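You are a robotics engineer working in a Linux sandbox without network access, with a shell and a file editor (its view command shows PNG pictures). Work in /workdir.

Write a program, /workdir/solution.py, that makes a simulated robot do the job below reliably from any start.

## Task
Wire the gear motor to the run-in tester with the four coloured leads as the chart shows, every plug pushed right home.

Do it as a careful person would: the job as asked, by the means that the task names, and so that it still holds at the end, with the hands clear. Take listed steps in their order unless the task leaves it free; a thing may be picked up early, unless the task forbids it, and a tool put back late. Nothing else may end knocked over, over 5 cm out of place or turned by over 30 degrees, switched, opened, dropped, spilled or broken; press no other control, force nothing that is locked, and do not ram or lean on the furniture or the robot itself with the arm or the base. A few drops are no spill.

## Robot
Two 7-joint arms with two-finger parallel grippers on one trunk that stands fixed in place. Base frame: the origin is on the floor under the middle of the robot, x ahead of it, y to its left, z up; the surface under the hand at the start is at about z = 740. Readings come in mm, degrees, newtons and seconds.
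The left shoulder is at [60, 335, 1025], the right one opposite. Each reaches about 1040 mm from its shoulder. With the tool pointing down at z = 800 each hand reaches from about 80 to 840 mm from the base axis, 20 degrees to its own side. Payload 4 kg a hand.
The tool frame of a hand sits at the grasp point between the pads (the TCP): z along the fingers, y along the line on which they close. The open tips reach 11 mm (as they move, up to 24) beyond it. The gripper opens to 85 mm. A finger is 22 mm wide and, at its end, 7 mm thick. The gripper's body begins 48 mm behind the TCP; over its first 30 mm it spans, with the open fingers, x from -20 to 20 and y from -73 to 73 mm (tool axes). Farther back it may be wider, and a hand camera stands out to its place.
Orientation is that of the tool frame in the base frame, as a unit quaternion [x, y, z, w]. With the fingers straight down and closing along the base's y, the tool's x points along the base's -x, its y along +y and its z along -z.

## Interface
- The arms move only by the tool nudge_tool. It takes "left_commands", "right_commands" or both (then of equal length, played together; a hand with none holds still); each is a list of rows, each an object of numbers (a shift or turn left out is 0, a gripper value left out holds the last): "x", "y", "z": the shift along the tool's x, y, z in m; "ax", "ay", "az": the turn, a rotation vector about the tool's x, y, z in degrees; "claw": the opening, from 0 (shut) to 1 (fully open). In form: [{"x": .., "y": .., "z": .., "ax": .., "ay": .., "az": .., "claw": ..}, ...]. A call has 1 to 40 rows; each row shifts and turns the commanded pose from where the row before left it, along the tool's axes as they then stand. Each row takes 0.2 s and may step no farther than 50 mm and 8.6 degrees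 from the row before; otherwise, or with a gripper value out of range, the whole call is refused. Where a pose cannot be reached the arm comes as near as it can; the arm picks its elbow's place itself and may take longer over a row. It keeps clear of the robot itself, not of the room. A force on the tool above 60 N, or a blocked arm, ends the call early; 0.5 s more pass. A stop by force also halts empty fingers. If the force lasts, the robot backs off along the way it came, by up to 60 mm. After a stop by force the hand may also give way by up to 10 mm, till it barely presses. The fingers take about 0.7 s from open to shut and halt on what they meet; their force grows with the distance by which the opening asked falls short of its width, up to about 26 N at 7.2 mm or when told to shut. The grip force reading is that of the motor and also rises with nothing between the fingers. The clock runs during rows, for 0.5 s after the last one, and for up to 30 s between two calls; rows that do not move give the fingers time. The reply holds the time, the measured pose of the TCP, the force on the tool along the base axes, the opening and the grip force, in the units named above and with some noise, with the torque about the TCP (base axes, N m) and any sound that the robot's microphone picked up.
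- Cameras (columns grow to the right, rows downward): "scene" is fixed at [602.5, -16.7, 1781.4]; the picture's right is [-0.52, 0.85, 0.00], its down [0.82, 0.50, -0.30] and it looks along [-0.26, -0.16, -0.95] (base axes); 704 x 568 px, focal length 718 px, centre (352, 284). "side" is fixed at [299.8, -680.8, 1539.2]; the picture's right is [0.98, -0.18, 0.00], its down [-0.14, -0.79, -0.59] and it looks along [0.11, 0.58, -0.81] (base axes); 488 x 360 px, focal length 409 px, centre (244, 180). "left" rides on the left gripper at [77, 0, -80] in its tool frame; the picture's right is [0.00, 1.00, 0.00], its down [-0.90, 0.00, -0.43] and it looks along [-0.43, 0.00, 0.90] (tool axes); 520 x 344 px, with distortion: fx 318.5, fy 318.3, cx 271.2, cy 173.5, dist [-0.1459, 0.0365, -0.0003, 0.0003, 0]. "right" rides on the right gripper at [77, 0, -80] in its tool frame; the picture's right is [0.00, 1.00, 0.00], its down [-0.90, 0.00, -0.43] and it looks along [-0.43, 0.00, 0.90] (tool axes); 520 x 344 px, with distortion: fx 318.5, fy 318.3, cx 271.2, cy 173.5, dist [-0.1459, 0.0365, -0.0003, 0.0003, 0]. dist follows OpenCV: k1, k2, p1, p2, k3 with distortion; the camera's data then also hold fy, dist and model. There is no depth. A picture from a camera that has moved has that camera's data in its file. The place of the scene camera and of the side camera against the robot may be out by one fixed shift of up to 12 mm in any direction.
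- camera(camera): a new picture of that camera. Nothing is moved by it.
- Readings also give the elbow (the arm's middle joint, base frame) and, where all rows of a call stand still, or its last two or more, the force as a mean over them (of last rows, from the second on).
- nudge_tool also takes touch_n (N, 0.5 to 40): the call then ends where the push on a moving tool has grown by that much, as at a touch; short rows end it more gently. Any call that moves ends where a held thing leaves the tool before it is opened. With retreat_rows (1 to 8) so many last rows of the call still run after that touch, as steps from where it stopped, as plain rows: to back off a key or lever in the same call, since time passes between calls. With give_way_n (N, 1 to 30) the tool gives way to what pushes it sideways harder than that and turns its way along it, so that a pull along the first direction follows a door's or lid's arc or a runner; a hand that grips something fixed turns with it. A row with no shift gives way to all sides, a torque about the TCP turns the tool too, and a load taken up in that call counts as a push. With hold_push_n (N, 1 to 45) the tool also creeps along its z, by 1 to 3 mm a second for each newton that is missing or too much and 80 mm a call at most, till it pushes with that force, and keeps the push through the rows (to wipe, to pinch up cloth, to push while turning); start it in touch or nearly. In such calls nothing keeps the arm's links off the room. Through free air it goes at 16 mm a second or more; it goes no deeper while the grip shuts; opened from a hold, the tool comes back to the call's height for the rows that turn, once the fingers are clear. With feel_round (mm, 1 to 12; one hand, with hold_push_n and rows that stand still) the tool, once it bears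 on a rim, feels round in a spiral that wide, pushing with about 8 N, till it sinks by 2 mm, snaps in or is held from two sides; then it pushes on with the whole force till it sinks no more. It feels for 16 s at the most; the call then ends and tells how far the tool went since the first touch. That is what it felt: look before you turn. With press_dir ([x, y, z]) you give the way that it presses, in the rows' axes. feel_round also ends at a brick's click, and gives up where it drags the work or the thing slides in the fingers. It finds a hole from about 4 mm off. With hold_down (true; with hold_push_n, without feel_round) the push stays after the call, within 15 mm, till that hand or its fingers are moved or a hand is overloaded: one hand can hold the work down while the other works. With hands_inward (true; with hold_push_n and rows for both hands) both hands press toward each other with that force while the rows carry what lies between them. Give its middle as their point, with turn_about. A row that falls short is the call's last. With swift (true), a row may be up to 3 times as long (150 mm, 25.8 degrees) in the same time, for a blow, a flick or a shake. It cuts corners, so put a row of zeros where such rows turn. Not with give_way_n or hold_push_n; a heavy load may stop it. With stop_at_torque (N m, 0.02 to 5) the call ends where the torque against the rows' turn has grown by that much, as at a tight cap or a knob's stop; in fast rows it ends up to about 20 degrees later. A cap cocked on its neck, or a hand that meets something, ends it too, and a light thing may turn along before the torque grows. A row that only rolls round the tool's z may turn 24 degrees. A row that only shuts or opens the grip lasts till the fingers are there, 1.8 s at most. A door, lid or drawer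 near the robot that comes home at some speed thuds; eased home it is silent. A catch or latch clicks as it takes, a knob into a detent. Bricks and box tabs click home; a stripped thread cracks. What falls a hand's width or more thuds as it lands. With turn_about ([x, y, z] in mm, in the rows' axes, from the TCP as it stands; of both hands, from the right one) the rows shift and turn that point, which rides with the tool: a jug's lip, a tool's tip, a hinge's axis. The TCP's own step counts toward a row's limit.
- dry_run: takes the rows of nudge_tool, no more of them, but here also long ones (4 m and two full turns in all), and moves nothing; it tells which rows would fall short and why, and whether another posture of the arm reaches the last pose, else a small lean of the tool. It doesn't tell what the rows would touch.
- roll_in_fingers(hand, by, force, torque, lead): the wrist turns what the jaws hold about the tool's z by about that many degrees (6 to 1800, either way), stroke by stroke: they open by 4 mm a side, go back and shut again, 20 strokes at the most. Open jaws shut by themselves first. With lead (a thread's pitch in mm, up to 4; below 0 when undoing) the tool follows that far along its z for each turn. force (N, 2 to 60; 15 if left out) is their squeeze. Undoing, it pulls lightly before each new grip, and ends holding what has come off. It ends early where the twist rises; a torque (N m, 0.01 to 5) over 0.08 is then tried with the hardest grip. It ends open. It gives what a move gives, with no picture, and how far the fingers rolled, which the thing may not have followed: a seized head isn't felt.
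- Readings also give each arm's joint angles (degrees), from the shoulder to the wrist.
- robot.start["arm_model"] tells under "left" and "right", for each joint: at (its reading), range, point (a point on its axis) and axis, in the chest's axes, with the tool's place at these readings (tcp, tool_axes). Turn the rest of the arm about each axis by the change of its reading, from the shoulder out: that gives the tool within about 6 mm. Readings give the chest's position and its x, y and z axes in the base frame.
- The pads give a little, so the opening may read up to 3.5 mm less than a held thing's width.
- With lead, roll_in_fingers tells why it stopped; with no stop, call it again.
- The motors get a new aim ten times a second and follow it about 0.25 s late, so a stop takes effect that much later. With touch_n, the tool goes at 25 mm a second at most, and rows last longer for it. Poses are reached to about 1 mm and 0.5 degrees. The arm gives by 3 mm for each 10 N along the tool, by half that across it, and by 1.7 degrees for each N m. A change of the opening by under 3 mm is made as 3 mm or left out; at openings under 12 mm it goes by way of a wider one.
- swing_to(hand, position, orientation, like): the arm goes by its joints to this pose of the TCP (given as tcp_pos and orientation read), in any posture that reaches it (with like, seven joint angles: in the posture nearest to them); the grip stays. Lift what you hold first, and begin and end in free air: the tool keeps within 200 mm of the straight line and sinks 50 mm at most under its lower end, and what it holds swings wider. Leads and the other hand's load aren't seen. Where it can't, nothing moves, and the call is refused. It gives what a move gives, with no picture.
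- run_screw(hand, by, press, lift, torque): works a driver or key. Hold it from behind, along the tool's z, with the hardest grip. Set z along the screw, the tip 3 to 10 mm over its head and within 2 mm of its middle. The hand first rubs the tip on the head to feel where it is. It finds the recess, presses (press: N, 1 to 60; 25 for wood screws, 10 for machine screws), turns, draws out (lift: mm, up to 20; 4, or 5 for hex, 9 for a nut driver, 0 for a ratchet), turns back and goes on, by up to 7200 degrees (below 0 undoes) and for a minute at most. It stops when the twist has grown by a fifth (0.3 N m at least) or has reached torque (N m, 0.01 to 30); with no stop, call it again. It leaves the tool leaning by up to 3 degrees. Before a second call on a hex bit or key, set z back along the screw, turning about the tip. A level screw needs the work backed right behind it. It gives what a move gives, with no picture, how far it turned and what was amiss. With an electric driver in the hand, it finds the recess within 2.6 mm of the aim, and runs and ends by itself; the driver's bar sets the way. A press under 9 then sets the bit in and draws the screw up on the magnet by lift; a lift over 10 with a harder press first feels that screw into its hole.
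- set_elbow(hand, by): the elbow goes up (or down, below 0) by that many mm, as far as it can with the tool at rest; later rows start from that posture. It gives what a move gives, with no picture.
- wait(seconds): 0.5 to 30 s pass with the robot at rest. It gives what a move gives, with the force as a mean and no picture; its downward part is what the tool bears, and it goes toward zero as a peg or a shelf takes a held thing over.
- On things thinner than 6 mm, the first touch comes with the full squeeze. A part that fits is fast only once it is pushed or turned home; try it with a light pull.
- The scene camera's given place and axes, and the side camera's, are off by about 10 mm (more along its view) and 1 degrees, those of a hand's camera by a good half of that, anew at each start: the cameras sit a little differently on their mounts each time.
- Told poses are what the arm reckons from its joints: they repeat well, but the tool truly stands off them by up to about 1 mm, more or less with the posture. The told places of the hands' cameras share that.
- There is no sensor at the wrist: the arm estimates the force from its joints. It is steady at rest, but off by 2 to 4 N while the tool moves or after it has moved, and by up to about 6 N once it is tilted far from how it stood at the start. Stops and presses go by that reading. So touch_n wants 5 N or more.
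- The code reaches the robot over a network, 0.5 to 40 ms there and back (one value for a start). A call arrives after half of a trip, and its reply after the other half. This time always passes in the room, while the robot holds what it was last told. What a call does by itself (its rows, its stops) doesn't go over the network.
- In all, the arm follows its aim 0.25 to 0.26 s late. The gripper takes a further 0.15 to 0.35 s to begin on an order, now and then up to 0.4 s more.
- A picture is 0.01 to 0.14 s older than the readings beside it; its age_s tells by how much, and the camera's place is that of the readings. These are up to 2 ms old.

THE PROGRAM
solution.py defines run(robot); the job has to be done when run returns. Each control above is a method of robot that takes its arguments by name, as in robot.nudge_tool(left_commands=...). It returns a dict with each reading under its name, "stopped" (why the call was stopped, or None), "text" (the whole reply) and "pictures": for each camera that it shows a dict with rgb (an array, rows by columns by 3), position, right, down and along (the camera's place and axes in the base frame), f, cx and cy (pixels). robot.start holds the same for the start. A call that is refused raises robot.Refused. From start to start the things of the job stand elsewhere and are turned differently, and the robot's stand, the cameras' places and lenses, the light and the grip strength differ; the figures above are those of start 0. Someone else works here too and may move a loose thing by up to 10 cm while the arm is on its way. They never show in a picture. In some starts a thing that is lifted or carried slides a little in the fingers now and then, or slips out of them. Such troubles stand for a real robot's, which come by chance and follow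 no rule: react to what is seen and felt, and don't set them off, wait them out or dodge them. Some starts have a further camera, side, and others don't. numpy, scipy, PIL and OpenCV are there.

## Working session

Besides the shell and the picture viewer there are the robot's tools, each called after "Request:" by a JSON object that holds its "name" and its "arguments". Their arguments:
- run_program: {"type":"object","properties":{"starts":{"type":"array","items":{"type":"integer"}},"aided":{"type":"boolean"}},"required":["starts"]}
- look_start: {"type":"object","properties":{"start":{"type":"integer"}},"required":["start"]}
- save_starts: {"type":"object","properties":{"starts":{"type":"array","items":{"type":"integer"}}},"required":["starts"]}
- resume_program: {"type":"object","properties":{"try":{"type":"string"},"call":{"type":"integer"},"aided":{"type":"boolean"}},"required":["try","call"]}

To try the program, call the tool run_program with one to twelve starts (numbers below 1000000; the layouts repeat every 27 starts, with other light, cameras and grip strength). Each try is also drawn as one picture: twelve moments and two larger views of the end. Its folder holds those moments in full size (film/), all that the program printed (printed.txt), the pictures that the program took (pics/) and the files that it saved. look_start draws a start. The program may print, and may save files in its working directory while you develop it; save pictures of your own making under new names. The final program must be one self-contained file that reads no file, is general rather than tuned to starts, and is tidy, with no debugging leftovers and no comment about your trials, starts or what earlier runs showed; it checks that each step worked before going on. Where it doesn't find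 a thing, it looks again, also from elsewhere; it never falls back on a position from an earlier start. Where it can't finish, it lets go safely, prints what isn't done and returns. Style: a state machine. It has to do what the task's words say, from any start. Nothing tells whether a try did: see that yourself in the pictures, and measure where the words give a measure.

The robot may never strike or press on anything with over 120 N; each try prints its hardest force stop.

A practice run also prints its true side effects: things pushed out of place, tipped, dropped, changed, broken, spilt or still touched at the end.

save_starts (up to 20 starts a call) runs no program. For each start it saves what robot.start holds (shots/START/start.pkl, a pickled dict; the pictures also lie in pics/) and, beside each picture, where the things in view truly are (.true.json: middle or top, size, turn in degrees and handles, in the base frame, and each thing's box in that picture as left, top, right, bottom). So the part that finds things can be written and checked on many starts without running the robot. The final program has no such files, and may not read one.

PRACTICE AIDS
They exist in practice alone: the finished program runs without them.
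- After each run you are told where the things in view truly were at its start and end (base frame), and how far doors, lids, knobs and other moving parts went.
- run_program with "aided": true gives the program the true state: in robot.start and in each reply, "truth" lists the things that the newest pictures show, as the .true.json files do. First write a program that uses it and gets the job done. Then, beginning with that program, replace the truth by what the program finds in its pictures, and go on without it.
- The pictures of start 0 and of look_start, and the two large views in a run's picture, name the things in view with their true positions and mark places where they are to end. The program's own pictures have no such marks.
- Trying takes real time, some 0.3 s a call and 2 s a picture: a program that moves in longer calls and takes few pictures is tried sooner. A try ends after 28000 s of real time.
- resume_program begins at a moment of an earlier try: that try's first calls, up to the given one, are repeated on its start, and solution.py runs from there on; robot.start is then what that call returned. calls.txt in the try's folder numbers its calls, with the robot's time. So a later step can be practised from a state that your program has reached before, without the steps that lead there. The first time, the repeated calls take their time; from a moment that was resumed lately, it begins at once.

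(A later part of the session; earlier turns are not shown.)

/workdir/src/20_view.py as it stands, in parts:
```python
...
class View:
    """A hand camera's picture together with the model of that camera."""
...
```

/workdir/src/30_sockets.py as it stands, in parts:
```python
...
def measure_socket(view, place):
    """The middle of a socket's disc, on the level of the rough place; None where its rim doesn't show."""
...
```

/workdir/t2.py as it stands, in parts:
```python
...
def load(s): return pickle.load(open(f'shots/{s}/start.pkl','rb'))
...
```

Request:
{"name": "run_program", "arguments": {"starts": [16,24]}}

```text
start 16: the program ran to its end; ended at 82 s after 43 calls; force stops 0; side effects: none; picture: runs/009_start16/film.png
truly, at the start (base frame, mm): brown test lead middle [331.0, -198.0, 744.0]; brown test plug middle [295.0, 38.0, 747.0], turned -40.0 degrees; brown test plug middle [312.0, -465.0, 747.0], turned 53.0 degrees; black test lead middle [284.0, -106.0, 743.0]; black test plug middle [320.0, 164.0, 747.0], turned 124.0 degrees; black test plug middle [236.0, -374.0, 747.0], turned 50.0 degrees; grey test lead middle [304.0, -72.0, 743.0]; grey test plug middle [276.0, 197.0, 747.0], turned 54.0 degrees; grey test plug middle [334.0, -342.0, 747.0], turned 69.0 degrees; green test lead middle [265.0, -167.0, 744.0]; green test plug middle [258.0, 104.0, 747.0], turned 32.0 degrees; green test plug middle [274.0, -439.0, 747.0], turned 138.0 degrees; wiring chart middle [674.0, -236.0, 873.0], turned -77.0 degrees
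truly, at the end (base frame, mm): brown test lead middle [331.0, -198.0, 744.0]; brown test plug middle [295.0, 38.0, 747.0], turned -40.0 degrees; brown test plug middle [312.0, -465.0, 747.0], turned 53.0 degrees; black test lead middle [284.0, -106.0, 743.0]; black test plug middle [320.0, 164.0, 747.0], turned 124.0 degrees; black test plug middle [236.0, -374.0, 747.0], turned 50.0 degrees; grey test lead middle [304.0, -72.0, 743.0]; grey test plug middle [276.0, 197.0, 747.0], turned 54.0 degrees; grey test plug middle [334.0, -342.0, 747.0], turned 69.0 degrees; green test lead middle [265.0, -167.0, 744.0]; green test plug middle [258.0, 104.0, 747.0], turned 32.0 degrees; green test plug middle [274.0, -439.0, 747.0], turned 138.0 degrees; wiring chart middle [674.0, -236.0, 873.0], turned -77.0 degrees
80 0 err 0.4 0.3 [113 -30  72  97  29  93 138]  
  mv l 31.5 [ 400.  110. 1100.] 180 0 err 0.6 0.3 [ -11   25  -69   81 -156  -90  -56]  
  mv r 31.5 [ 400. -230. 1100.] 180 0 err 0.6 0.3 [ -41   20  -79   89 -160  -88  -39]  
[array([432., -22., 789.]), array([ 444., -323.,  874.]), array([429., -23., 820.])]
  mv l 33.8 [ 400.  290. 1050.] 180 0 err 0.7 0.2 [ -54   22  -82   99 -158  -79  -32]  
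  mv r 33.8 [ 400. -410. 1050.] 180 0 err 0.7 0.2 [ -72   27  -86   98 -153  -82  -18]  
  mv l 36.5 [433. -22. 936.] 180 0 err 0.7 0.2 [  14   44  -55   81 -143  -74  -72]  
  mv l 39.2 [404. -22. 869.] 180 -35 err 0.2 0.2 [  47   34  -24  115 -106  -47 -127]  
miss 0 -35 0
  mv l 41.6 [422. -13. 872.] 135 -25 err 0.5 0.2 [   7   36  -51  117 -110  -29  -62]  
  mv l 44.2 [432. -42. 880.] 90 0 err 0.3 0.0 [  12   57  -69   83 -126  -77    6]  
  mv l 46.9 [445. -98. 880.] 100 35 err 5.2 3.2 [  53   73  -16   20 -152 -118   26]  !!!
  mv l 50.3 [474. -22. 871.] 180 15 err 5.6 3.3 [  15   55  -43   67 -157  -77  -52]  !!!
  mv l 52.6 [439. -18. 873.] 210 -10 err 5.0 3.3 [  30   37  -26   94 -148  -51 -101]  !!!
CAL left 6 [430.1  -23.77 810.79] [ -1.64   2.91 -21.37  -0.85  -0.05   0.29] 0.33711344150095707
  mv l 55.3 [ 400.  290. 1050.] 180 0 err 24.8 3.3 [ -37   10  -45  102 -176  -70   -7]  !!!
  mv r 56.8 [ 445. -323. 1022.] 180 0 err 0.7 0.2 [ -48   29  -75   96 -151  -78  -31]  
  mv r 59.2 [ 417. -323.  954.] 180 -35 err 0.8 0.2 [ -88   16 -101  141 -105  -21  -76]  
  mv r 62.7 [ 435. -332.  958.] 225 -25 err 0.7 0.3 [ -73   58 -106  121 -123  -61   -7]  
  mv r 66.1 [ 444. -303.  965.] 270 0 err 1.2 0.2 [ -44   56 -100  103 -125  -91   28]  
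miss 90 0 1
  mv r 68.6 [ 458. -247.  966.] 260 35 err 1.0 0.2 [  -2   50  -64   86 -127 -108   13]  
  mv r 72.2 [ 487. -323.  957.] 180 15 err 0.7 0.2 [ -28   42  -54   81 -152  -87  -27]  
  mv r 74.8 [ 452. -327.  958.] 150 -10 err 0.4 0.1 [ -35   18  -51  111 -153  -53  -59]  
CAL right 6 [ 440.85 -324.2   867.98] [ 0.01 -4.49  5.79  0.18 -0.3  -0.01] 0.2878231532416736
  mv r 77.3 [ 400. -410. 1050.] 180 0 err 0.7 0.3 [ -72   25  -83   98 -155  -80  -15]  
  mv l 80.2 [319. -64. 936.] 180 12 err 9.9 3.3 [  20   40  -50   87 -161  -68  -70]  !!!
  mv r 80.2 [ 319. -504.  936.] 180 12 err 0.3 0.2 [ -77   36  -74  110 -144  -76  -11]  
  mv l 82.3 [319. 156. 936.] 180 12 err 17.6 3.4 [ -18   27  -58  113 -165  -60  -46]  !!!
  mv r 82.3 [ 319. -284.  936.] 180 12 err 0.9 0.2 [ -45   28  -73  116 -157  -68  -40]

start 24: the program ran to its end; ended at 79 s after 43 calls; force stops 1, the hardest at 73 N; side effects: none; picture: runs/009_start24/film.png
truly, at the start (base frame, mm): brown test lead middle [506.0, -44.0, 743.0]; brown test plug middle [486.0, 223.0, 747.0], turned 68.0 degrees; brown test plug middle [512.0, -311.0, 747.0], turned 79.0 degrees; black test lead middle [428.0, 139.0, 743.0]; black test plug middle [459.0, 411.0, 747.0], turned 68.0 degrees; black test plug middle [398.0, -132.0, 747.0], turned 89.0 degrees; grey test lead middle [504.0, 42.0, 744.0]; grey test plug middle [518.0, 314.0, 747.0], turned 49.0 degrees; grey test plug middle [488.0, -230.0, 747.0], turned 128.0 degrees; green test lead middle [453.0, 50.0, 743.0]; green test plug middle [477.0, 322.0, 747.0], turned 70.0 degrees; green test plug middle [429.0, -222.0, 747.0], turned 90.0 degrees
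truly, at the end (base frame, mm): brown test lead middle [506.0, -44.0, 743.0]; brown test plug middle [486.0, 223.0, 747.0], turned 68.0 degrees; brown test plug middle [512.0, -311.0, 747.0], turned 79.0 degrees; black test lead middle [428.0, 139.0, 743.0]; black test plug middle [459.0, 411.0, 747.0], turned 68.0 degrees; black test plug middle [398.0, -132.0, 747.0], turned 89.0 degrees; grey test lead middle [504.0, 42.0, 744.0]; grey test plug middle [518.0, 314.0, 747.0], turned 49.0 degrees; grey test plug middle [488.0, -230.0, 747.0], turned 128.0 degrees; green test lead middle [453.0, 50.0, 743.0]; green test plug middle [477.0, 322.0, 747.0], turned 70.0 degrees; green test plug middle [429.0, -222.0, 747.0], turned 90.0 degrees
.] 180 0 err 0.9 0.3 [ -54   22  -82   99 -158  -78  -31]  
  mv r 33.8 [ 400. -410. 1050.] 180 0 err 0.7 0.4 [ -73   27  -86   98 -153  -81  -17]  
  mv l 35.8 [582. 176. 963.] 180 0 err 0.2 0.1 [ -11   48  -60   71 -139  -82  -45]  
  mv l 38.5 [553. 176. 895.] 180 -35 err 0.8 0.3 [   1   29  -33  121  -90  -30 -107]  
  mv l 41.5 [572. 186. 899.] 135 -25 err 0.8 0.2 [ -36   54  -77  105 -115  -47  -19]  
  mv l 44.1 [581. 156. 906.] 90 0 err 0.7 0.3 [ -13   61  -76   75 -121  -86   33]  
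  mv l 46.4 [594. 101. 907.] 100 35 err 0.5 0.3 [  26   71  -49   31 -115 -117   36]  
  mv l 50.0 [624. 176. 898.] 180 15 err 0.8 0.2 [   3   61  -35   42 -156  -96  -26]  
  mv l 52.3 [589. 181. 900.] 210 -10 err 0.9 0.1 [   5   38  -26   85 -152  -57  -70]  
CAL left 7 [578.35 174.32 810.3 ] [-0.34 -0.68  3.25  0.71 -0.28 -0.15] 0.5454196300399752
  mv l 54.6 [ 400.  290. 1050.] 180 0 err 0.5 0.4 [ -31    8  -43   99 -174  -74  -13]  
  mv r 58.8 [582. 176. 963.] 180 0 err 39.7 0.5 [  42   70  -48    4 -133 -108  -44]  !!!
  mv r 61.8 [553. 176. 895.] 180 -35 err 39.4 0.4 [  38   50  -36   78 -109  -61  -99]  !!!
  mv r 64.5 [572. 167. 899.] 225 -25 err 38.9 0.2 [  15   54  -57   78 -119  -51  -37]  !!!
  mv r 67.2 [581. 196. 906.] 270 0 err 39.8 0.3 [  40   73  -61   12 -121 -101   40]  !!!
  mv r 68.5 [594. 252. 907.] 260 35 err 95.0 35.5 [  43   74  -60    5 -120 -103   42]  !!!
  mv r 69.9 [624. 176. 898.] 180 15 err 58.8 87.6 [  43   75  -61    2 -120 -105   42]  !!!
  mv r 72.5 [589. 172. 900.] 150 -10 err 52.7 87.3 [   7   64  -70   68 -126  -59  -12]  !!!
CAL right 7 [578.84 174.95 809.08] [ 0.64 -1.83  2.75  0.19 -0.53  0.28] 0.3816770840232578
  mv r 75.2 [ 400. -410. 1050.] 180 0 err 581.5 67.9 [  21   76  -72    3 -128  -91   38]  !!!
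  mv l 77.8 [462. 285. 936.] 180 12 err 0.6 0.1 [ -19   33  -38   91 -163  -74  -23]  
  mv r 77.8 [ 462. -155.  936.] 180 12 err 412.8 67.7 [  40   76  -67   17 -124  -89    9]  !!!
  mv l 78.9 [462. 332. 936.] 180 12 err 55.0 6.0 [ -27   29  -40  102 -162  -70  -14] stopped in row 3 (right hand): the force on the tool passed its limit at 73 N (the readings are from after the stop) (hand on the other arm); the commanded pose is now the measured one !!!
  mv r 78.9 [462. 304. 936.] 180 12 err 83.9 73.7 [  47   79  -70   14 -128  -90   11] stopped in row 3 (right hand): the force on the tool passed its limit at 73 N (the readings are from after the stop) (hand on the other arm); the commanded pose is now the measured one !!!
```

```bash
cd /workdir; cat > lib.py <<'E'
import glob,pickle,time,sys,json
for _f in sorted(glob.glob('/workdir/src/*.py')): exec(compile(open(_f).read(),_f,'exec'))
np.set_printoptions(precision=2,suppress=True,linewidth=170)
E
cat > t8.py <<'E'
exec(open('lib.py').read())
ims=[]
for n in ('009_start16','009_start24'):
    LOG,U=pickle.load(open(f'runs/{n}/log.pkl','rb'))
    for i,(tag,h,p,gap,_) in enumerate(LOG):
        if (n[-2:]=='16' and i in (3,12,16,17)) or (n[-2:]=='24' and i in (0,1)): ims.append(p['rgb'][::-1,::-1,::-1])
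        if tag=='cal' and (h=='left' or n[-2:]=='16'):
            v=View(p,U[h][1]); m=[measure_socket(v,q) for q in U[h][0]]
            print(n,h,[None if a is None else (a-q)[:2].round(2).tolist() for a,q in zip(m,U[h][0])])
cv2.imwrite('tmp/a.png',np.vstack([np.hstack(ims[:3]),np.hstack(ims[3:])]))
E
python3 t8.py
```

```text
009_start16 left [[-0.02, 0.1], [-0.1, 0.01], [-0.13, -0.04], [-0.12, -0.04]]
009_start16 left [[-0.11, -0.19], [-0.45, -0.33], [-0.75, -0.3], [-1.07, 0.0]]
009_start16 left [[0.22, -0.19], [0.22, -0.15], [0.27, -0.16], [0.26, -0.12]]
009_start16 left [[-0.03, 0.44], [0.01, 0.51], [0.03, 0.5], [0.06, 0.46]]
009_start16 left [[-0.03, -0.15], [-0.02, -0.18], [0.02, -0.29], [0.03, -0.46]]
009_start16 left [[-0.11, -0.26], [-0.05, -0.19], [-0.02, -0.1], [0.02, 0.03]]
009_start16 left [[0.2, 0.3], [0.04, 0.08], [-0.03, 0.02], [-0.12, 0.08]]
009_start16 right [[0.05, -0.08], [0.08, -0.14], [0.06, -0.17], [0.06, -0.15]]
009_start16 right [[-0.31, 0.11], [-0.21, 0.11], [-0.12, 0.09], [-0.12, -0.01]]
009_start16 right [[0.28, 0.29], [0.18, 0.21], [0.14, 0.09], [0.07, -0.05]]
009_start16 right [[-0.08, -0.35], [-0.09, -0.41], [-0.16, -0.42], None]
009_start16 right [[-0.09, -0.36], [-0.08, -0.28], [-0.07, -0.17], [-0.07, -0.01]]
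009_start16 right [[0.15, 0.34], [0.18, 0.26], [0.19, 0.24], [0.22, 0.24]]
009_start16 right [[-0.12, -0.31], [-0.2, -0.16], [-0.22, -0.08], [-0.28, 0.02]]
009_start24 left [[-0.01, 0.21], [-0.03, 0.22], [0.02, 0.14], [0.04, 0.14]]
009_start24 left [[-0.3, -0.0], [-0.21, 0.03], [-0.17, 0.02], [-0.25, -0.02]]
009_start24 left [[0.58, -0.04], [0.48, -0.15], [0.38, -0.21], [0.24, -0.13]]
009_start24 left [[-0.08, 0.17], [-0.0, 0.13], [0.03, 0.22], [0.06, 0.45]]
009_start24 left [[-0.06, -0.32], [-0.09, -0.41], [-0.13, -0.42], [-0.14, -0.37]]
009_start24 left [[-0.86, -0.23], [-0.9, -0.13], [-0.95, -0.0], [-0.97, 0.14]]
009_start24 left [[0.17, -0.1], [0.2, 0.0], [0.26, 0.02], [0.33, -0.02]]
```

View /workdir/tmp/a.png

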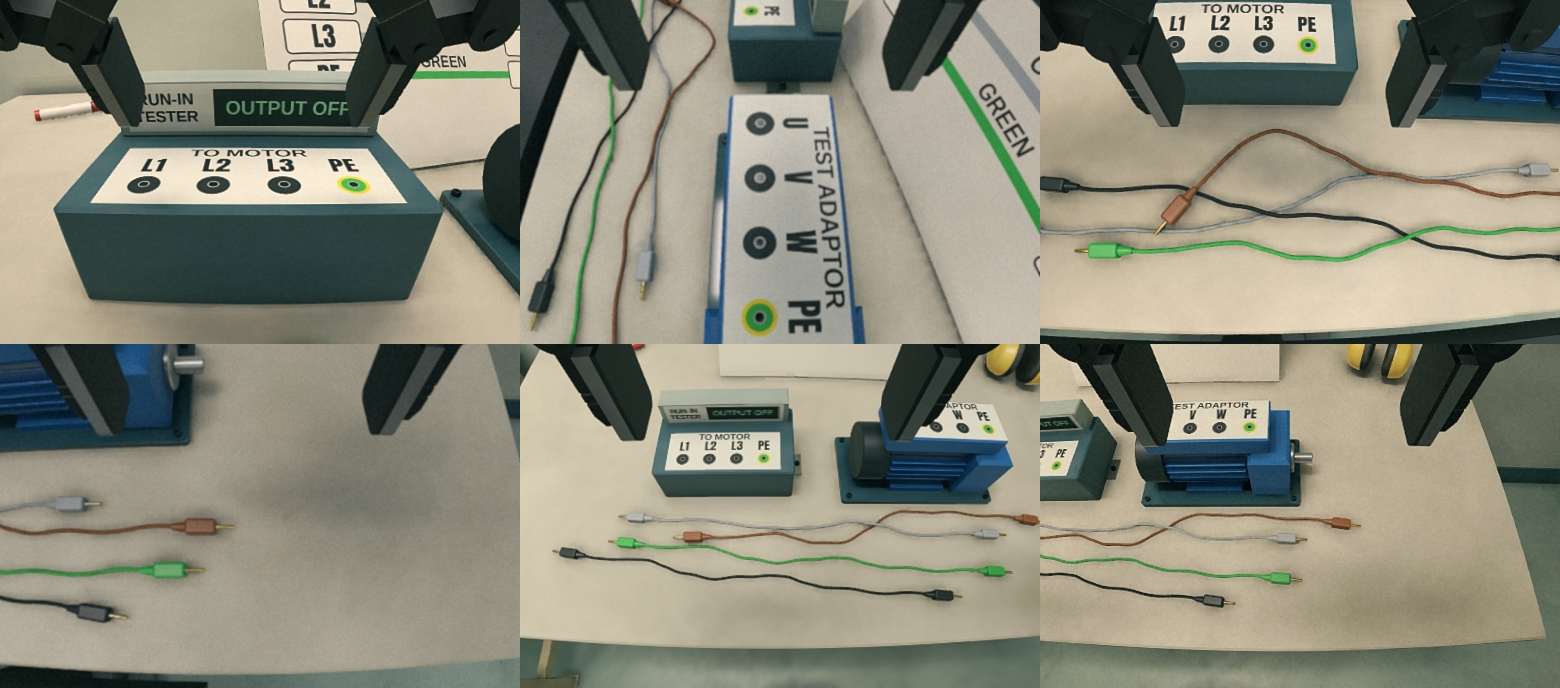

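```bash
cd /workdir && ls -la . src runs && cat src/10_head.py src/20_view.py
```

```text
.:
total 124
drwxr-xr-x  8 agent agent  4096 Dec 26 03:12 .
drwxr-xr-x 22 root  root   4096 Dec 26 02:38 ..
-rw-r--r--  1 agent agent   642 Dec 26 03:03 crop.py
-rw-r--r--  1 agent agent  2372 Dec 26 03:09 dbg_collect.py
-rw-r--r--  1 agent agent  2384 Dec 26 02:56 exp1.py
-rw-r--r--  1 agent agent   678 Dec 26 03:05 exp1b.py
-rw-r--r--  1 agent agent   879 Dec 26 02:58 exp2.py
-rw-r--r--  1 agent agent  2361 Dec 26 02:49 kin.py
-rw-r--r--  1 agent agent   185 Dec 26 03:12 lib.py
-rw-r--r--  1 agent agent   603 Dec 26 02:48 mont.py
-rw-r--r--  1 agent agent   494 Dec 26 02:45 mont2.py
drwxr-xr-x  2 agent agent  4096 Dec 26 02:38 pics
drwxr-xr-x 10 agent agent  4096 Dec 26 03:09 runs
drwxr-xr-x 29 agent agent  4096 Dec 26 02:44 shots
-rw-r--r--  1 agent agent 15577 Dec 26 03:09 solution.py
drwxr-xr-x  2 agent agent  4096 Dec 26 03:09 src
drwxr-xr-x  3 agent agent  4096 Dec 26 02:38 start0
-rw-r--r--  1 agent agent   516 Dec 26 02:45 t1.py
-rw-r--r--  1 agent agent   728 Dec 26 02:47 t2.py
-rw-r--r--  1 agent agent  2062 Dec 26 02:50 t3.py
-rw-r--r--  1 agent agent   580 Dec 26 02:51 t4.py
-rw-r--r--  1 agent agent  1772 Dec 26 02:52 t5.py
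-rw-r--r--  1 agent agent  1132 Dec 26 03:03 t6.py
-rw-r--r--  1 agent agent   564 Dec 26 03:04 t7.py
-rw-r--r--  1 agent agent   598 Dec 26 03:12 t8.py
drwxr-xr-x  2 agent agent  4096 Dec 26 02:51 tmp
-rw-r--r--  1 agent agent  5194 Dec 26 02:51 vis.py

runs:
total 40
drwxr-xr-x 10 agent agent 4096 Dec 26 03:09 .
drwxr-xr-x  8 agent agent 4096 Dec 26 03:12 ..
drwxr-xr-x  4 agent agent 4096 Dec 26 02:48 003_start0
drwxr-xr-x  4 agent agent 4096 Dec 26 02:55 004_start6
drwxr-xr-x  4 agent agent 4096 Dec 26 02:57 005_start6
drwxr-xr-x  4 agent agent 4096 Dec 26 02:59 006_start6
drwxr-xr-x  4 agent agent 4096 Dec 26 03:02 007_start6
drwxr-xr-x  4 agent agent 4096 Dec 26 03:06 008_start8
drwxr-xr-x  4 agent agent 4096 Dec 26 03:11 009_start16
drwxr-xr-x  4 agent agent 4096 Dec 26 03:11 009_start24

src:
total 24
drwxr-xr-x 2 agent agent 4096 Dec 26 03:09 .
drwxr-xr-x 8 agent agent 4096 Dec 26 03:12 ..
-rw-r--r-- 1 agent agent 2760 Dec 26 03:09 10_head.py
-rw-r--r-- 1 agent agent 2962 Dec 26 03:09 20_view.py
-rw-r--r-- 1 agent agent 3792 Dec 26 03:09 30_sockets.py
-rw-r--r-- 1 agent agent 3691 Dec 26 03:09 60_rig.py
"""Wire the gear motor to the run-in tester with the four leads, as the chart shows."""
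import itertools
from dataclasses import dataclass

import cv2
import numpy as np
from scipy import ndimage
from scipy.optimize import least_squares, minimize
from scipy.sparse import coo_matrix
from scipy.sparse.csgraph import dijkstra
from scipy.spatial import cKDTree
from scipy.spatial.transform import Rotation

# Lengths are in mm, angles in degrees, forces in N.
UP = np.array([0.0, 0.0, 1.0])
TABLE_Z = 740.0

SOCKET_PITCH = 38.0
SOCKET_RADIUS = 8.5
PANEL_HEIGHT = {'tester': 69.0, 'motor': 128.0}

CAMERA_IN_TOOL = np.array([77.0, 0.0, -80.0])
CAMERA_AXES_IN_TOOL = np.array([[0, 1, 0], [-0.9026, 0, -0.4305], [-0.4305, 0, 0.9026]]).T
FULL_OPENING = 85.0


def unit(vector):
    vector = np.asarray(vector, float)
    return vector / np.linalg.norm(vector, axis=-1, keepdims=True)


def heading(azimuth):
    return np.array([np.cos(np.radians(azimuth)), np.sin(np.radians(azimuth)), 0.0])


def azimuth_of(direction, near=0.0):
    return near + (np.degrees(np.arctan2(direction[1], direction[0])) - near + 180) % 360 - 180


def level_grid(low, high, z, step):
    x, y = np.meshgrid(np.arange(low[0], high[0], step), np.arange(low[1], high[1], step), indexing='ij')
    return np.stack([x, y, np.full_like(x, z)], -1)


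@dataclass
class Pose:
    """A tool pose with the jaws level: the camera's side faces the azimuth, the fingers swing to it by the tilt."""
    point: np.ndarray
    azimuth: float
    tilt: float

    @property
    def axes(self):
        out, tilt = heading(self.azimuth), np.radians(self.tilt)
        x = out * np.cos(tilt) + UP * np.sin(tilt)
        z = out * np.sin(tilt) - UP * np.cos(tilt)
        return np.array([x, np.cross(z, x), z]).T

    @staticmethod
    def placing(tool_point, place, azimuth, tilt):
        """The pose that brings a point of the tool to a place."""
        turned = Pose(np.zeros(3), azimuth, tilt)
        return turned.shifted(place - turned.axes @ tool_point)

    @staticmethod
    def looking(place, distance, azimuth, tilt):
        """The pose that shows a place in the part of the picture that the fingers leave free."""
        return Pose.placing(CAMERA_IN_TOOL + unit([-0.3, 0, 0.9]) * distance, np.asarray(place, float), azimuth, tilt)

    def shifted(self, shift):
        return Pose(self.point + shift, self.azimuth, self.tilt)

    def toward(self, other, share):
        return Pose(self.point + (other.point - self.point) * share,
                    self.azimuth + (other.azimuth - self.azimuth) * share,
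                    self.tilt + (other.tilt - self.tilt) * share)

    def to_base(self, tool_points):
        return self.point + np.asarray(tool_points, float) @ self.axes.T


# ---------------------------------------------------------------- pictures

class View:
    """A hand camera's picture together with the model of that camera."""

    def __init__(self, picture, mount):
        self.rgb = picture['rgb'].astype(np.float32)
        self.focal = np.array([picture['f'], picture.get('fy', picture['f'])], float)
        self.centre = np.array([picture['cx'], picture['cy']], float) - 0.5
        self.dist = np.array(picture.get('dist', np.zeros(5)), float)
        axes = np.array([picture['right'], picture['down'], picture['along']], float).T
        self.told_position = np.array(picture['position'], float)
        self.told_axes = Rotation.from_matrix(axes).as_matrix()
        self.tool_axes = self.told_axes @ CAMERA_AXES_IN_TOOL.T
        self.tool_point = self.told_position - self.tool_axes @ CAMERA_IN_TOOL
        self.remount(mount)

    def remount(self, mount):
        """Correct the told camera pose by a shift and a turn in its own axes."""
        self.position = self.told_position + self.told_axes @ mount[:3]
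        self.axes = self.told_axes @ Rotation.from_rotvec(mount[3:], degrees=True).as_matrix()

    def from_tool(self, points):
        return self.tool_point + np.asarray(points, float) @ self.tool_axes.T

    def to_tool(self, points):
        return (np.asarray(points, float) - self.tool_point) @ self.tool_axes

    def project(self, points):
        q = (np.asarray(points, float) - self.position) @ self.axes
        depth = np.maximum(q[..., 2], 1e-3)
        x, y = q[..., 0] / depth, q[..., 1] / depth
        k1, k2, p1, p2, k3 = self.dist
        r2 = np.minimum(x * x + y * y, 2.0)
        gain = 1 + r2 * (k1 + r2 * (k2 + r2 * k3))
        u = x * gain + 2 * p1 * x * y + p2 * (r2 + 2 * x * x)
        v = y * gain + p1 * (r2 + 2 * y * y) + 2 * p2 * x * y
        return np.stack([u, v], -1) * self.focal + self.centre

    def rays(self, pixels):
        pixels = np.asarray(pixels, float)
        bent = ((pixels - self.centre) / self.focal).reshape(-1, 1, 2)
        flat = cv2.undistortPointsIter(bent, np.eye(3), self.dist, None, None, (3, 30, 1e-9)).reshape(pixels.shape)
        return unit(np.concatenate([flat, np.ones_like(flat[..., :1])], -1) @ self.axes.T)

    def on_level(self, pixels, z):
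        rays = self.rays(pixels)
        return self.position + rays * (z - self.position[2]) / np.minimum(rays[..., 2:], -1e-3)

    def sees(self, points, margin=1):
        pixels = self.project(points)
        size = np.array(self.rgb.shape[1::-1])
        return np.all((pixels >= margin) & (pixels <= size - 1 - margin), -1)

    def sample(self, points, image=None):
        """The picture's values at a two-dimensional array of points."""
        pixels = np.clip(self.project(points), -1e4, 1e4).astype(np.float32)
        return cv2.remap(self.rgb if image is None else image, pixels, None, cv2.INTER_LINEAR,
                         borderMode=cv2.BORDER_REPLICATE)
```

```bash
cd /workdir && cat src/30_sockets.py src/60_rig.py dbg_collect.py lib.py mont.py crop.py
```

```text
# ---------------------------------------------------------------- sockets

def find_socket_rows(view):
    """The rows of four sockets in a picture, as rough places, the green earth socket last."""
    z = TABLE_Z + np.mean(list(PANEL_HEIGHT.values()))
    step = max(0.4, (view.position[2] - z) / view.focal[0] * 0.7)
    middle = view.on_level(view.centre, z)
    span = min(450.0, 1.8 * np.linalg.norm(view.position - middle))
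    grid = level_grid(middle - span, middle + span, z, step)
    top = cv2.GaussianBlur(view.sample(grid), (0, 0), 0.8)
    blue = top[..., 2]
    size = int(34 / step) | 1
    paper = cv2.morphologyEx(blue, cv2.MORPH_CLOSE, np.ones((size, size), np.uint8))
    dark = ((blue < 0.68 * paper) & view.sees(grid)).astype(np.uint8)
    discs = []
    for outline in cv2.findContours(dark, cv2.RETR_CCOMP, cv2.CHAIN_APPROX_NONE)[0]:
        area = -cv2.contourArea(outline, True) * step ** 2
        (col, row), radius = cv2.minEnclosingCircle(outline)
        if not 70 < area < 900 or area < 0.74 * np.pi * (radius * step) ** 2:
            continue
        colour = cv2.getRectSubPix(top, (int(1.4 * radius),) * 2, (col, row)).mean((0, 1))
        discs.append((grid[0, 0] + [row * step, col * step, 0], radius * step, colour[1] / (colour[2] + 5)))
    rows = []
    for (earth, radius, greenness), (first, _, _) in itertools.permutations(discs, 2):
        pitch = np.linalg.norm(first - earth) / 3
        if greenness < 1.4 or not 3.4 < pitch / radius < 5.4:
            continue
        row = np.linspace(first, earth, 4)
        if all(min(np.linalg.norm(disc[0] - place) for disc in discs) < 0.07 * pitch for place in row[1:3]):
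            rows.append(view.position + (row - view.position) * SOCKET_PITCH / pitch)
    return rows


def measure_socket(view, place):
    """The middle of a socket's disc, on the level of the rough place; None where its rim doesn't show."""
    angles = np.linspace(0, 2 * np.pi, 60, endpoint=False)
    spokes = np.stack([np.cos(angles), np.sin(angles), 0 * angles], -1)
    radii = np.arange(4.6, 12.5, 0.1)
    place = np.array(place, float)
    for _ in range(4):
        points = place + spokes[:, None] * radii[:, None]
        if not view.sees(points).all():
            return None
        profiles = ndimage.gaussian_filter1d(view.sample(points)[..., 2], 2, axis=1)
        disc, paper = np.median(profiles[:, :12]), np.percentile(profiles[:, -20:], 70, axis=1)
        bright = profiles > ((disc + paper) / 2)[:, None]
        good = (paper > 1.4 * disc + 5) & (paper > 0.7 * np.median(paper)) & ~bright[:, 0]
        if good.sum() < 30:
            return None
        rim, model = radii[bright.argmax(1)][good], np.c_[spokes[good, :2], np.ones(good.sum())]
        fit = least_squares(lambda p: model @ p - rim, [0, 0, SOCKET_RADIUS], loss='cauchy', f_scale=0.15)
        place[:2] += fit.x[:2]
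    round_enough = (np.abs(fit.fun) < 0.4).sum() >= 30 and abs(fit.x[2] - SOCKET_RADIUS) < 1.2
    return place if round_enough else None


def socket_row(middle, turn):
    return np.asarray(middle) + np.outer([-1.5, -0.5, 0.5, 1.5], heading(turn)) * SOCKET_PITCH


def calibrate(sightings, rough_row):
    """The socket row, the camera's mounting error and the misfit in pixels, from views of that row."""
    def misfit(p):
        errors = [p[4:7] * 0.03, p[7:] * 0.4]
        for view, pixels in sightings:
            view.remount(p[4:])
            errors.append((view.project(socket_row(p[:3], p[3])) - pixels).ravel())
        return np.concatenate(errors)

    guess = np.r_[rough_row.mean(0), azimuth_of(rough_row[3] - rough_row[0]), np.zeros(6)]
    fit = least_squares(misfit, guess, loss='soft_l1', f_scale=0.5)
    return socket_row(fit.x[:3], fit.x[3]), fit.x[4:], np.sqrt(np.mean(fit.fun[6:] ** 2))


# ---------------------------------------------------------------- arms

class Trouble(Exception):
    """A step did not work out."""


class Hand:
    """One arm: the pose it was last told to take and what is known of its camera."""

    def __init__(self, name, side):
        self.name, self.side = name, side
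        self.pose = None
        self.mount = np.zeros(6)

    def facing(self, outward):
        """The azimuth that turns the camera from the robot's trunk toward this hand's own side."""
        return 180.0 - self.side * outward


class Rig:
    """Moves and pictures, in terms of poses in the base frame."""

    def __init__(self, robot):
        self.robot = robot
        self.reply = robot.start
        self.hands = [Hand('left', 1), Hand('right', -1)]

    def reading(self, hand, name):
        return np.array(self.reply[f'{hand.name}_{name}'], float)

    def measured(self, hand):
        return self.reading(hand, 'tcp_pos'), Rotation.from_quat(self.reading(hand, 'orientation')).as_matrix()

    def look(self, hand):
        return View(self.robot.camera(camera=hand.name)['pictures'][hand.name], hand.mount)

    @staticmethod
    def row(point, axes, goal):
        shift = axes.T @ (goal.point - point) / 1000
        turn = Rotation.from_matrix(axes.T @ goal.axes).as_rotvec(degrees=True)
        return dict(zip(('x', 'y', 'z', 'ax', 'ay', 'az'), map(float, [*shift, *turn])))

    def adopt(self, hand):
        """Take the measured pose as the one to go on from."""
        point, axes = self.measured(hand)
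        azimuth = azimuth_of(np.cross(UP, axes[:, 1]), 180.0)
        hand.pose = Pose(point, azimuth, np.degrees(np.arctan2(axes[2, 0], -axes[2, 2])))

    def move(self, goals, step=40.0, opening=None, pause=0, **options):
        """Take hands straight to their goals; True unless the move was stopped."""
        count = 1
        for hand, goal in goals.items():
            turn = np.hypot(goal.azimuth - hand.pose.azimuth, goal.tilt - hand.pose.tilt)
            count = max(count, int(np.ceil(max(np.linalg.norm(goal.point - hand.pose.point) / step, turn / 7.5))))
        paths = {hand: [hand.pose.toward(goal, min(k / count, 1)) for k in range(count + pause + 1)]
                 for hand, goal in goals.items()}
        for first in range(0, count + pause, 40):
            commands = {}
            for hand, path in paths.items():
                part = path[first:first + 41]
                rows = [self.row(a.point, a.axes, b) for a, b in zip(part, part[1:])]
                if opening is not None:
                    rows[0]['claw'] = opening / FULL_OPENING
                commands[f'{hand.name}_commands'] = rows
                hand.pose = part[-1]
            self.reply = self.robot.nudge_tool(**commands, **options)
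            if self.reply['stopped']:
                for hand, path in paths.items():
                    self.resume_on(hand, path[0], path[-1])
                return False
        return True

    def resume_on(self, hand, start, goal):
        """After a stop the commanded pose lies on the line of the move, as far along as the tool got."""
        line = goal.point - start.point
        if (start.azimuth, start.tilt) == (goal.azimuth, goal.tilt) and line.any():
            hand.pose = start.toward(goal, (self.reading(hand, 'tcp_pos') - start.point) @ line / (line @ line))
        else:
            self.adopt(hand)

    def swing(self, hand, goal, like):
        self.reply = self.robot.swing_to(hand=hand.name, position=goal.point.tolist(), like=list(like),
                                         orientation=Rotation.from_matrix(goal.axes).as_quat().tolist())
        hand.pose = goal


import pickle
LOG=[]
_move=Rig.move
def move(self,goals,*a,**k):
    ok=_move(self,goals,*a,**k)
    for h in goals:
        p,R=self.measured(h); e=np.linalg.norm(p-h.pose.point); ea=np.degrees(Rotation.from_matrix(R.T@h.pose.axes).magnitude())
        print('  mv',h.name[0],self.reply['time'],h.pose.point.round(),round(h.pose.azimuth),round(h.pose.tilt),'err %.1f %.1f'%(e,ea),self.reading(h,'joint angles').round().astype(int),self.reply['stopped'] or '', '!!!' if e>3 or ea>1.5 else '')
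    return ok
Rig.move=move
def shot(rig,h,tag):
    r=rig.robot.camera(camera=h.name); LOG.append((tag,h.name,r['pictures'][h.name],float(rig.reading(h,'finger_gap')),r.get('truth'))); return View(r['pictures'][h.name],h.mount)
def run(robot):
    rig=Rig(robot); L,Rt=rig.hands
    for h in rig.hands: rig.adopt(h)
    rig.move({h:Pose(np.array([380,h.side*300,1100.]),180,0) for h in rig.hands})
    for h in rig.hands: rig.swing(h,h.pose,[-45,28,-80,100,-152,-76,-35])
    rig.move({h:Pose(np.array([400,h.side*170-60,1100.]),180,0) for h in rig.hands})
    rows=[r for h in rig.hands for r in find_socket_rows(shot(rig,h,'find'))]
    print([r.mean(0).round() for r in rows])
    rig.move({h:Pose(np.array([400,h.side*350-60,1050.]),180,0) for h in rig.hands})
    U={}
    for h in rig.hands:
        row=max(rows,key=lambda r:r.mean(0)[1]*h.side); c=row.mean(0); S=[]
        for o,t,d in [(0,0,240),(0,-35,170),(45,-25,170),(90,0,180),(80,35,210),(0,15,180),(-30,-10,170)]:
            rig.move({h:Pose.looking(c,d,h.facing(o),t)},pause=1); v=shot(rig,h,'cal')
            rr=[r for r in find_socket_rows(v) if np.linalg.norm(r.mean(0)-c)<50]
            m=[measure_socket(v,p) for p in rr[0]] if rr else [None]
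            if all(p is not None for p in m): S.append((v,v.project(np.array(m))))
            else: print('miss',o,t,len(rr))
        U[h],h.mount,e=calibrate(S,row); print('CAL',h.name,len(S),U[h].mean(0).round(2),h.mount.round(2),e)
        rig.move({h:Pose(np.array([400,h.side*350-60,1050.]),180,0)})
    mid=(U[L].mean(0)+U[Rt].mean(0))/2
    for ys in [(110,-330),(330,-110)]:
        rig.move({h:Pose.placing(CAMERA_IN_TOOL,np.array([mid[0]-175,mid[1]+y,TABLE_Z+290]),180,12) for h,y in zip(rig.hands,ys)},pause=1)
        for h in rig.hands: shot(rig,h,'survey')
    pickle.dump((LOG,{h.name:(U[h],h.mount) for h in rig.hands}),open('log.pkl','wb'))
import glob,pickle,time,sys,json
for _f in sorted(glob.glob('/workdir/src/*.py')): exec(compile(open(_f).read(),_f,'exec'))
np.set_printoptions(precision=2,suppress=True,linewidth=170)
import cv2,numpy as np,sys,glob
# usage: mont.py out cols scale files...
out,cols,sc=sys.argv[1],int(sys.argv[2]),float(sys.argv[3])
ims=[]
for f in sys.argv[4:]:
    im=cv2.imread(f)
    if 'left' in f.split('/')[-1] or 'right' in f.split('/')[-1]: im=im[::-1,::-1].copy()
    im=cv2.resize(im,(int(520*sc),int(344*sc)),interpolation=cv2.INTER_AREA if sc<1 else cv2.INTER_CUBIC)
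    cv2.putText(im,f.split('/')[-1][:-4],(5,im.shape[0]-6),0,0.5,(0,0,255),1); ims.append(im)
while len(ims)%cols: ims.append(ims[0]*0)
cv2.imwrite(out,np.vstack([np.hstack(ims[i:i+cols]) for i in range(0,len(ims),cols)]))
import cv2,numpy as np,sys
# crop.py out cols scale x0 y0 x1 y1 files (hand pictures turned upright)
out,cols,sc=sys.argv[1],int(sys.argv[2]),float(sys.argv[3]);x0,y0,x1,y1=map(int,sys.argv[4:8])
ims=[]
for f in sys.argv[8:]:
    im=cv2.imread(f)
    if 'left' in f.split('/')[-1] or 'right' in f.split('/')[-1]: im=im[::-1,::-1].copy()
    im=cv2.resize(im[y0:y1,x0:x1],None,fx=sc,fy=sc,interpolation=cv2.INTER_CUBIC)
    cv2.putText(im,f.split('/')[-1][:-4],(5,im.shape[0]-6),0,0.5,(0,0,255),1); ims.append(im)
while len(ims)%cols: ims.append(ims[0]*0)
cv2.imwrite(out,np.vstack([np.hstack(ims[i:i+cols]) for i in range(0,len(ims),cols)]))
```

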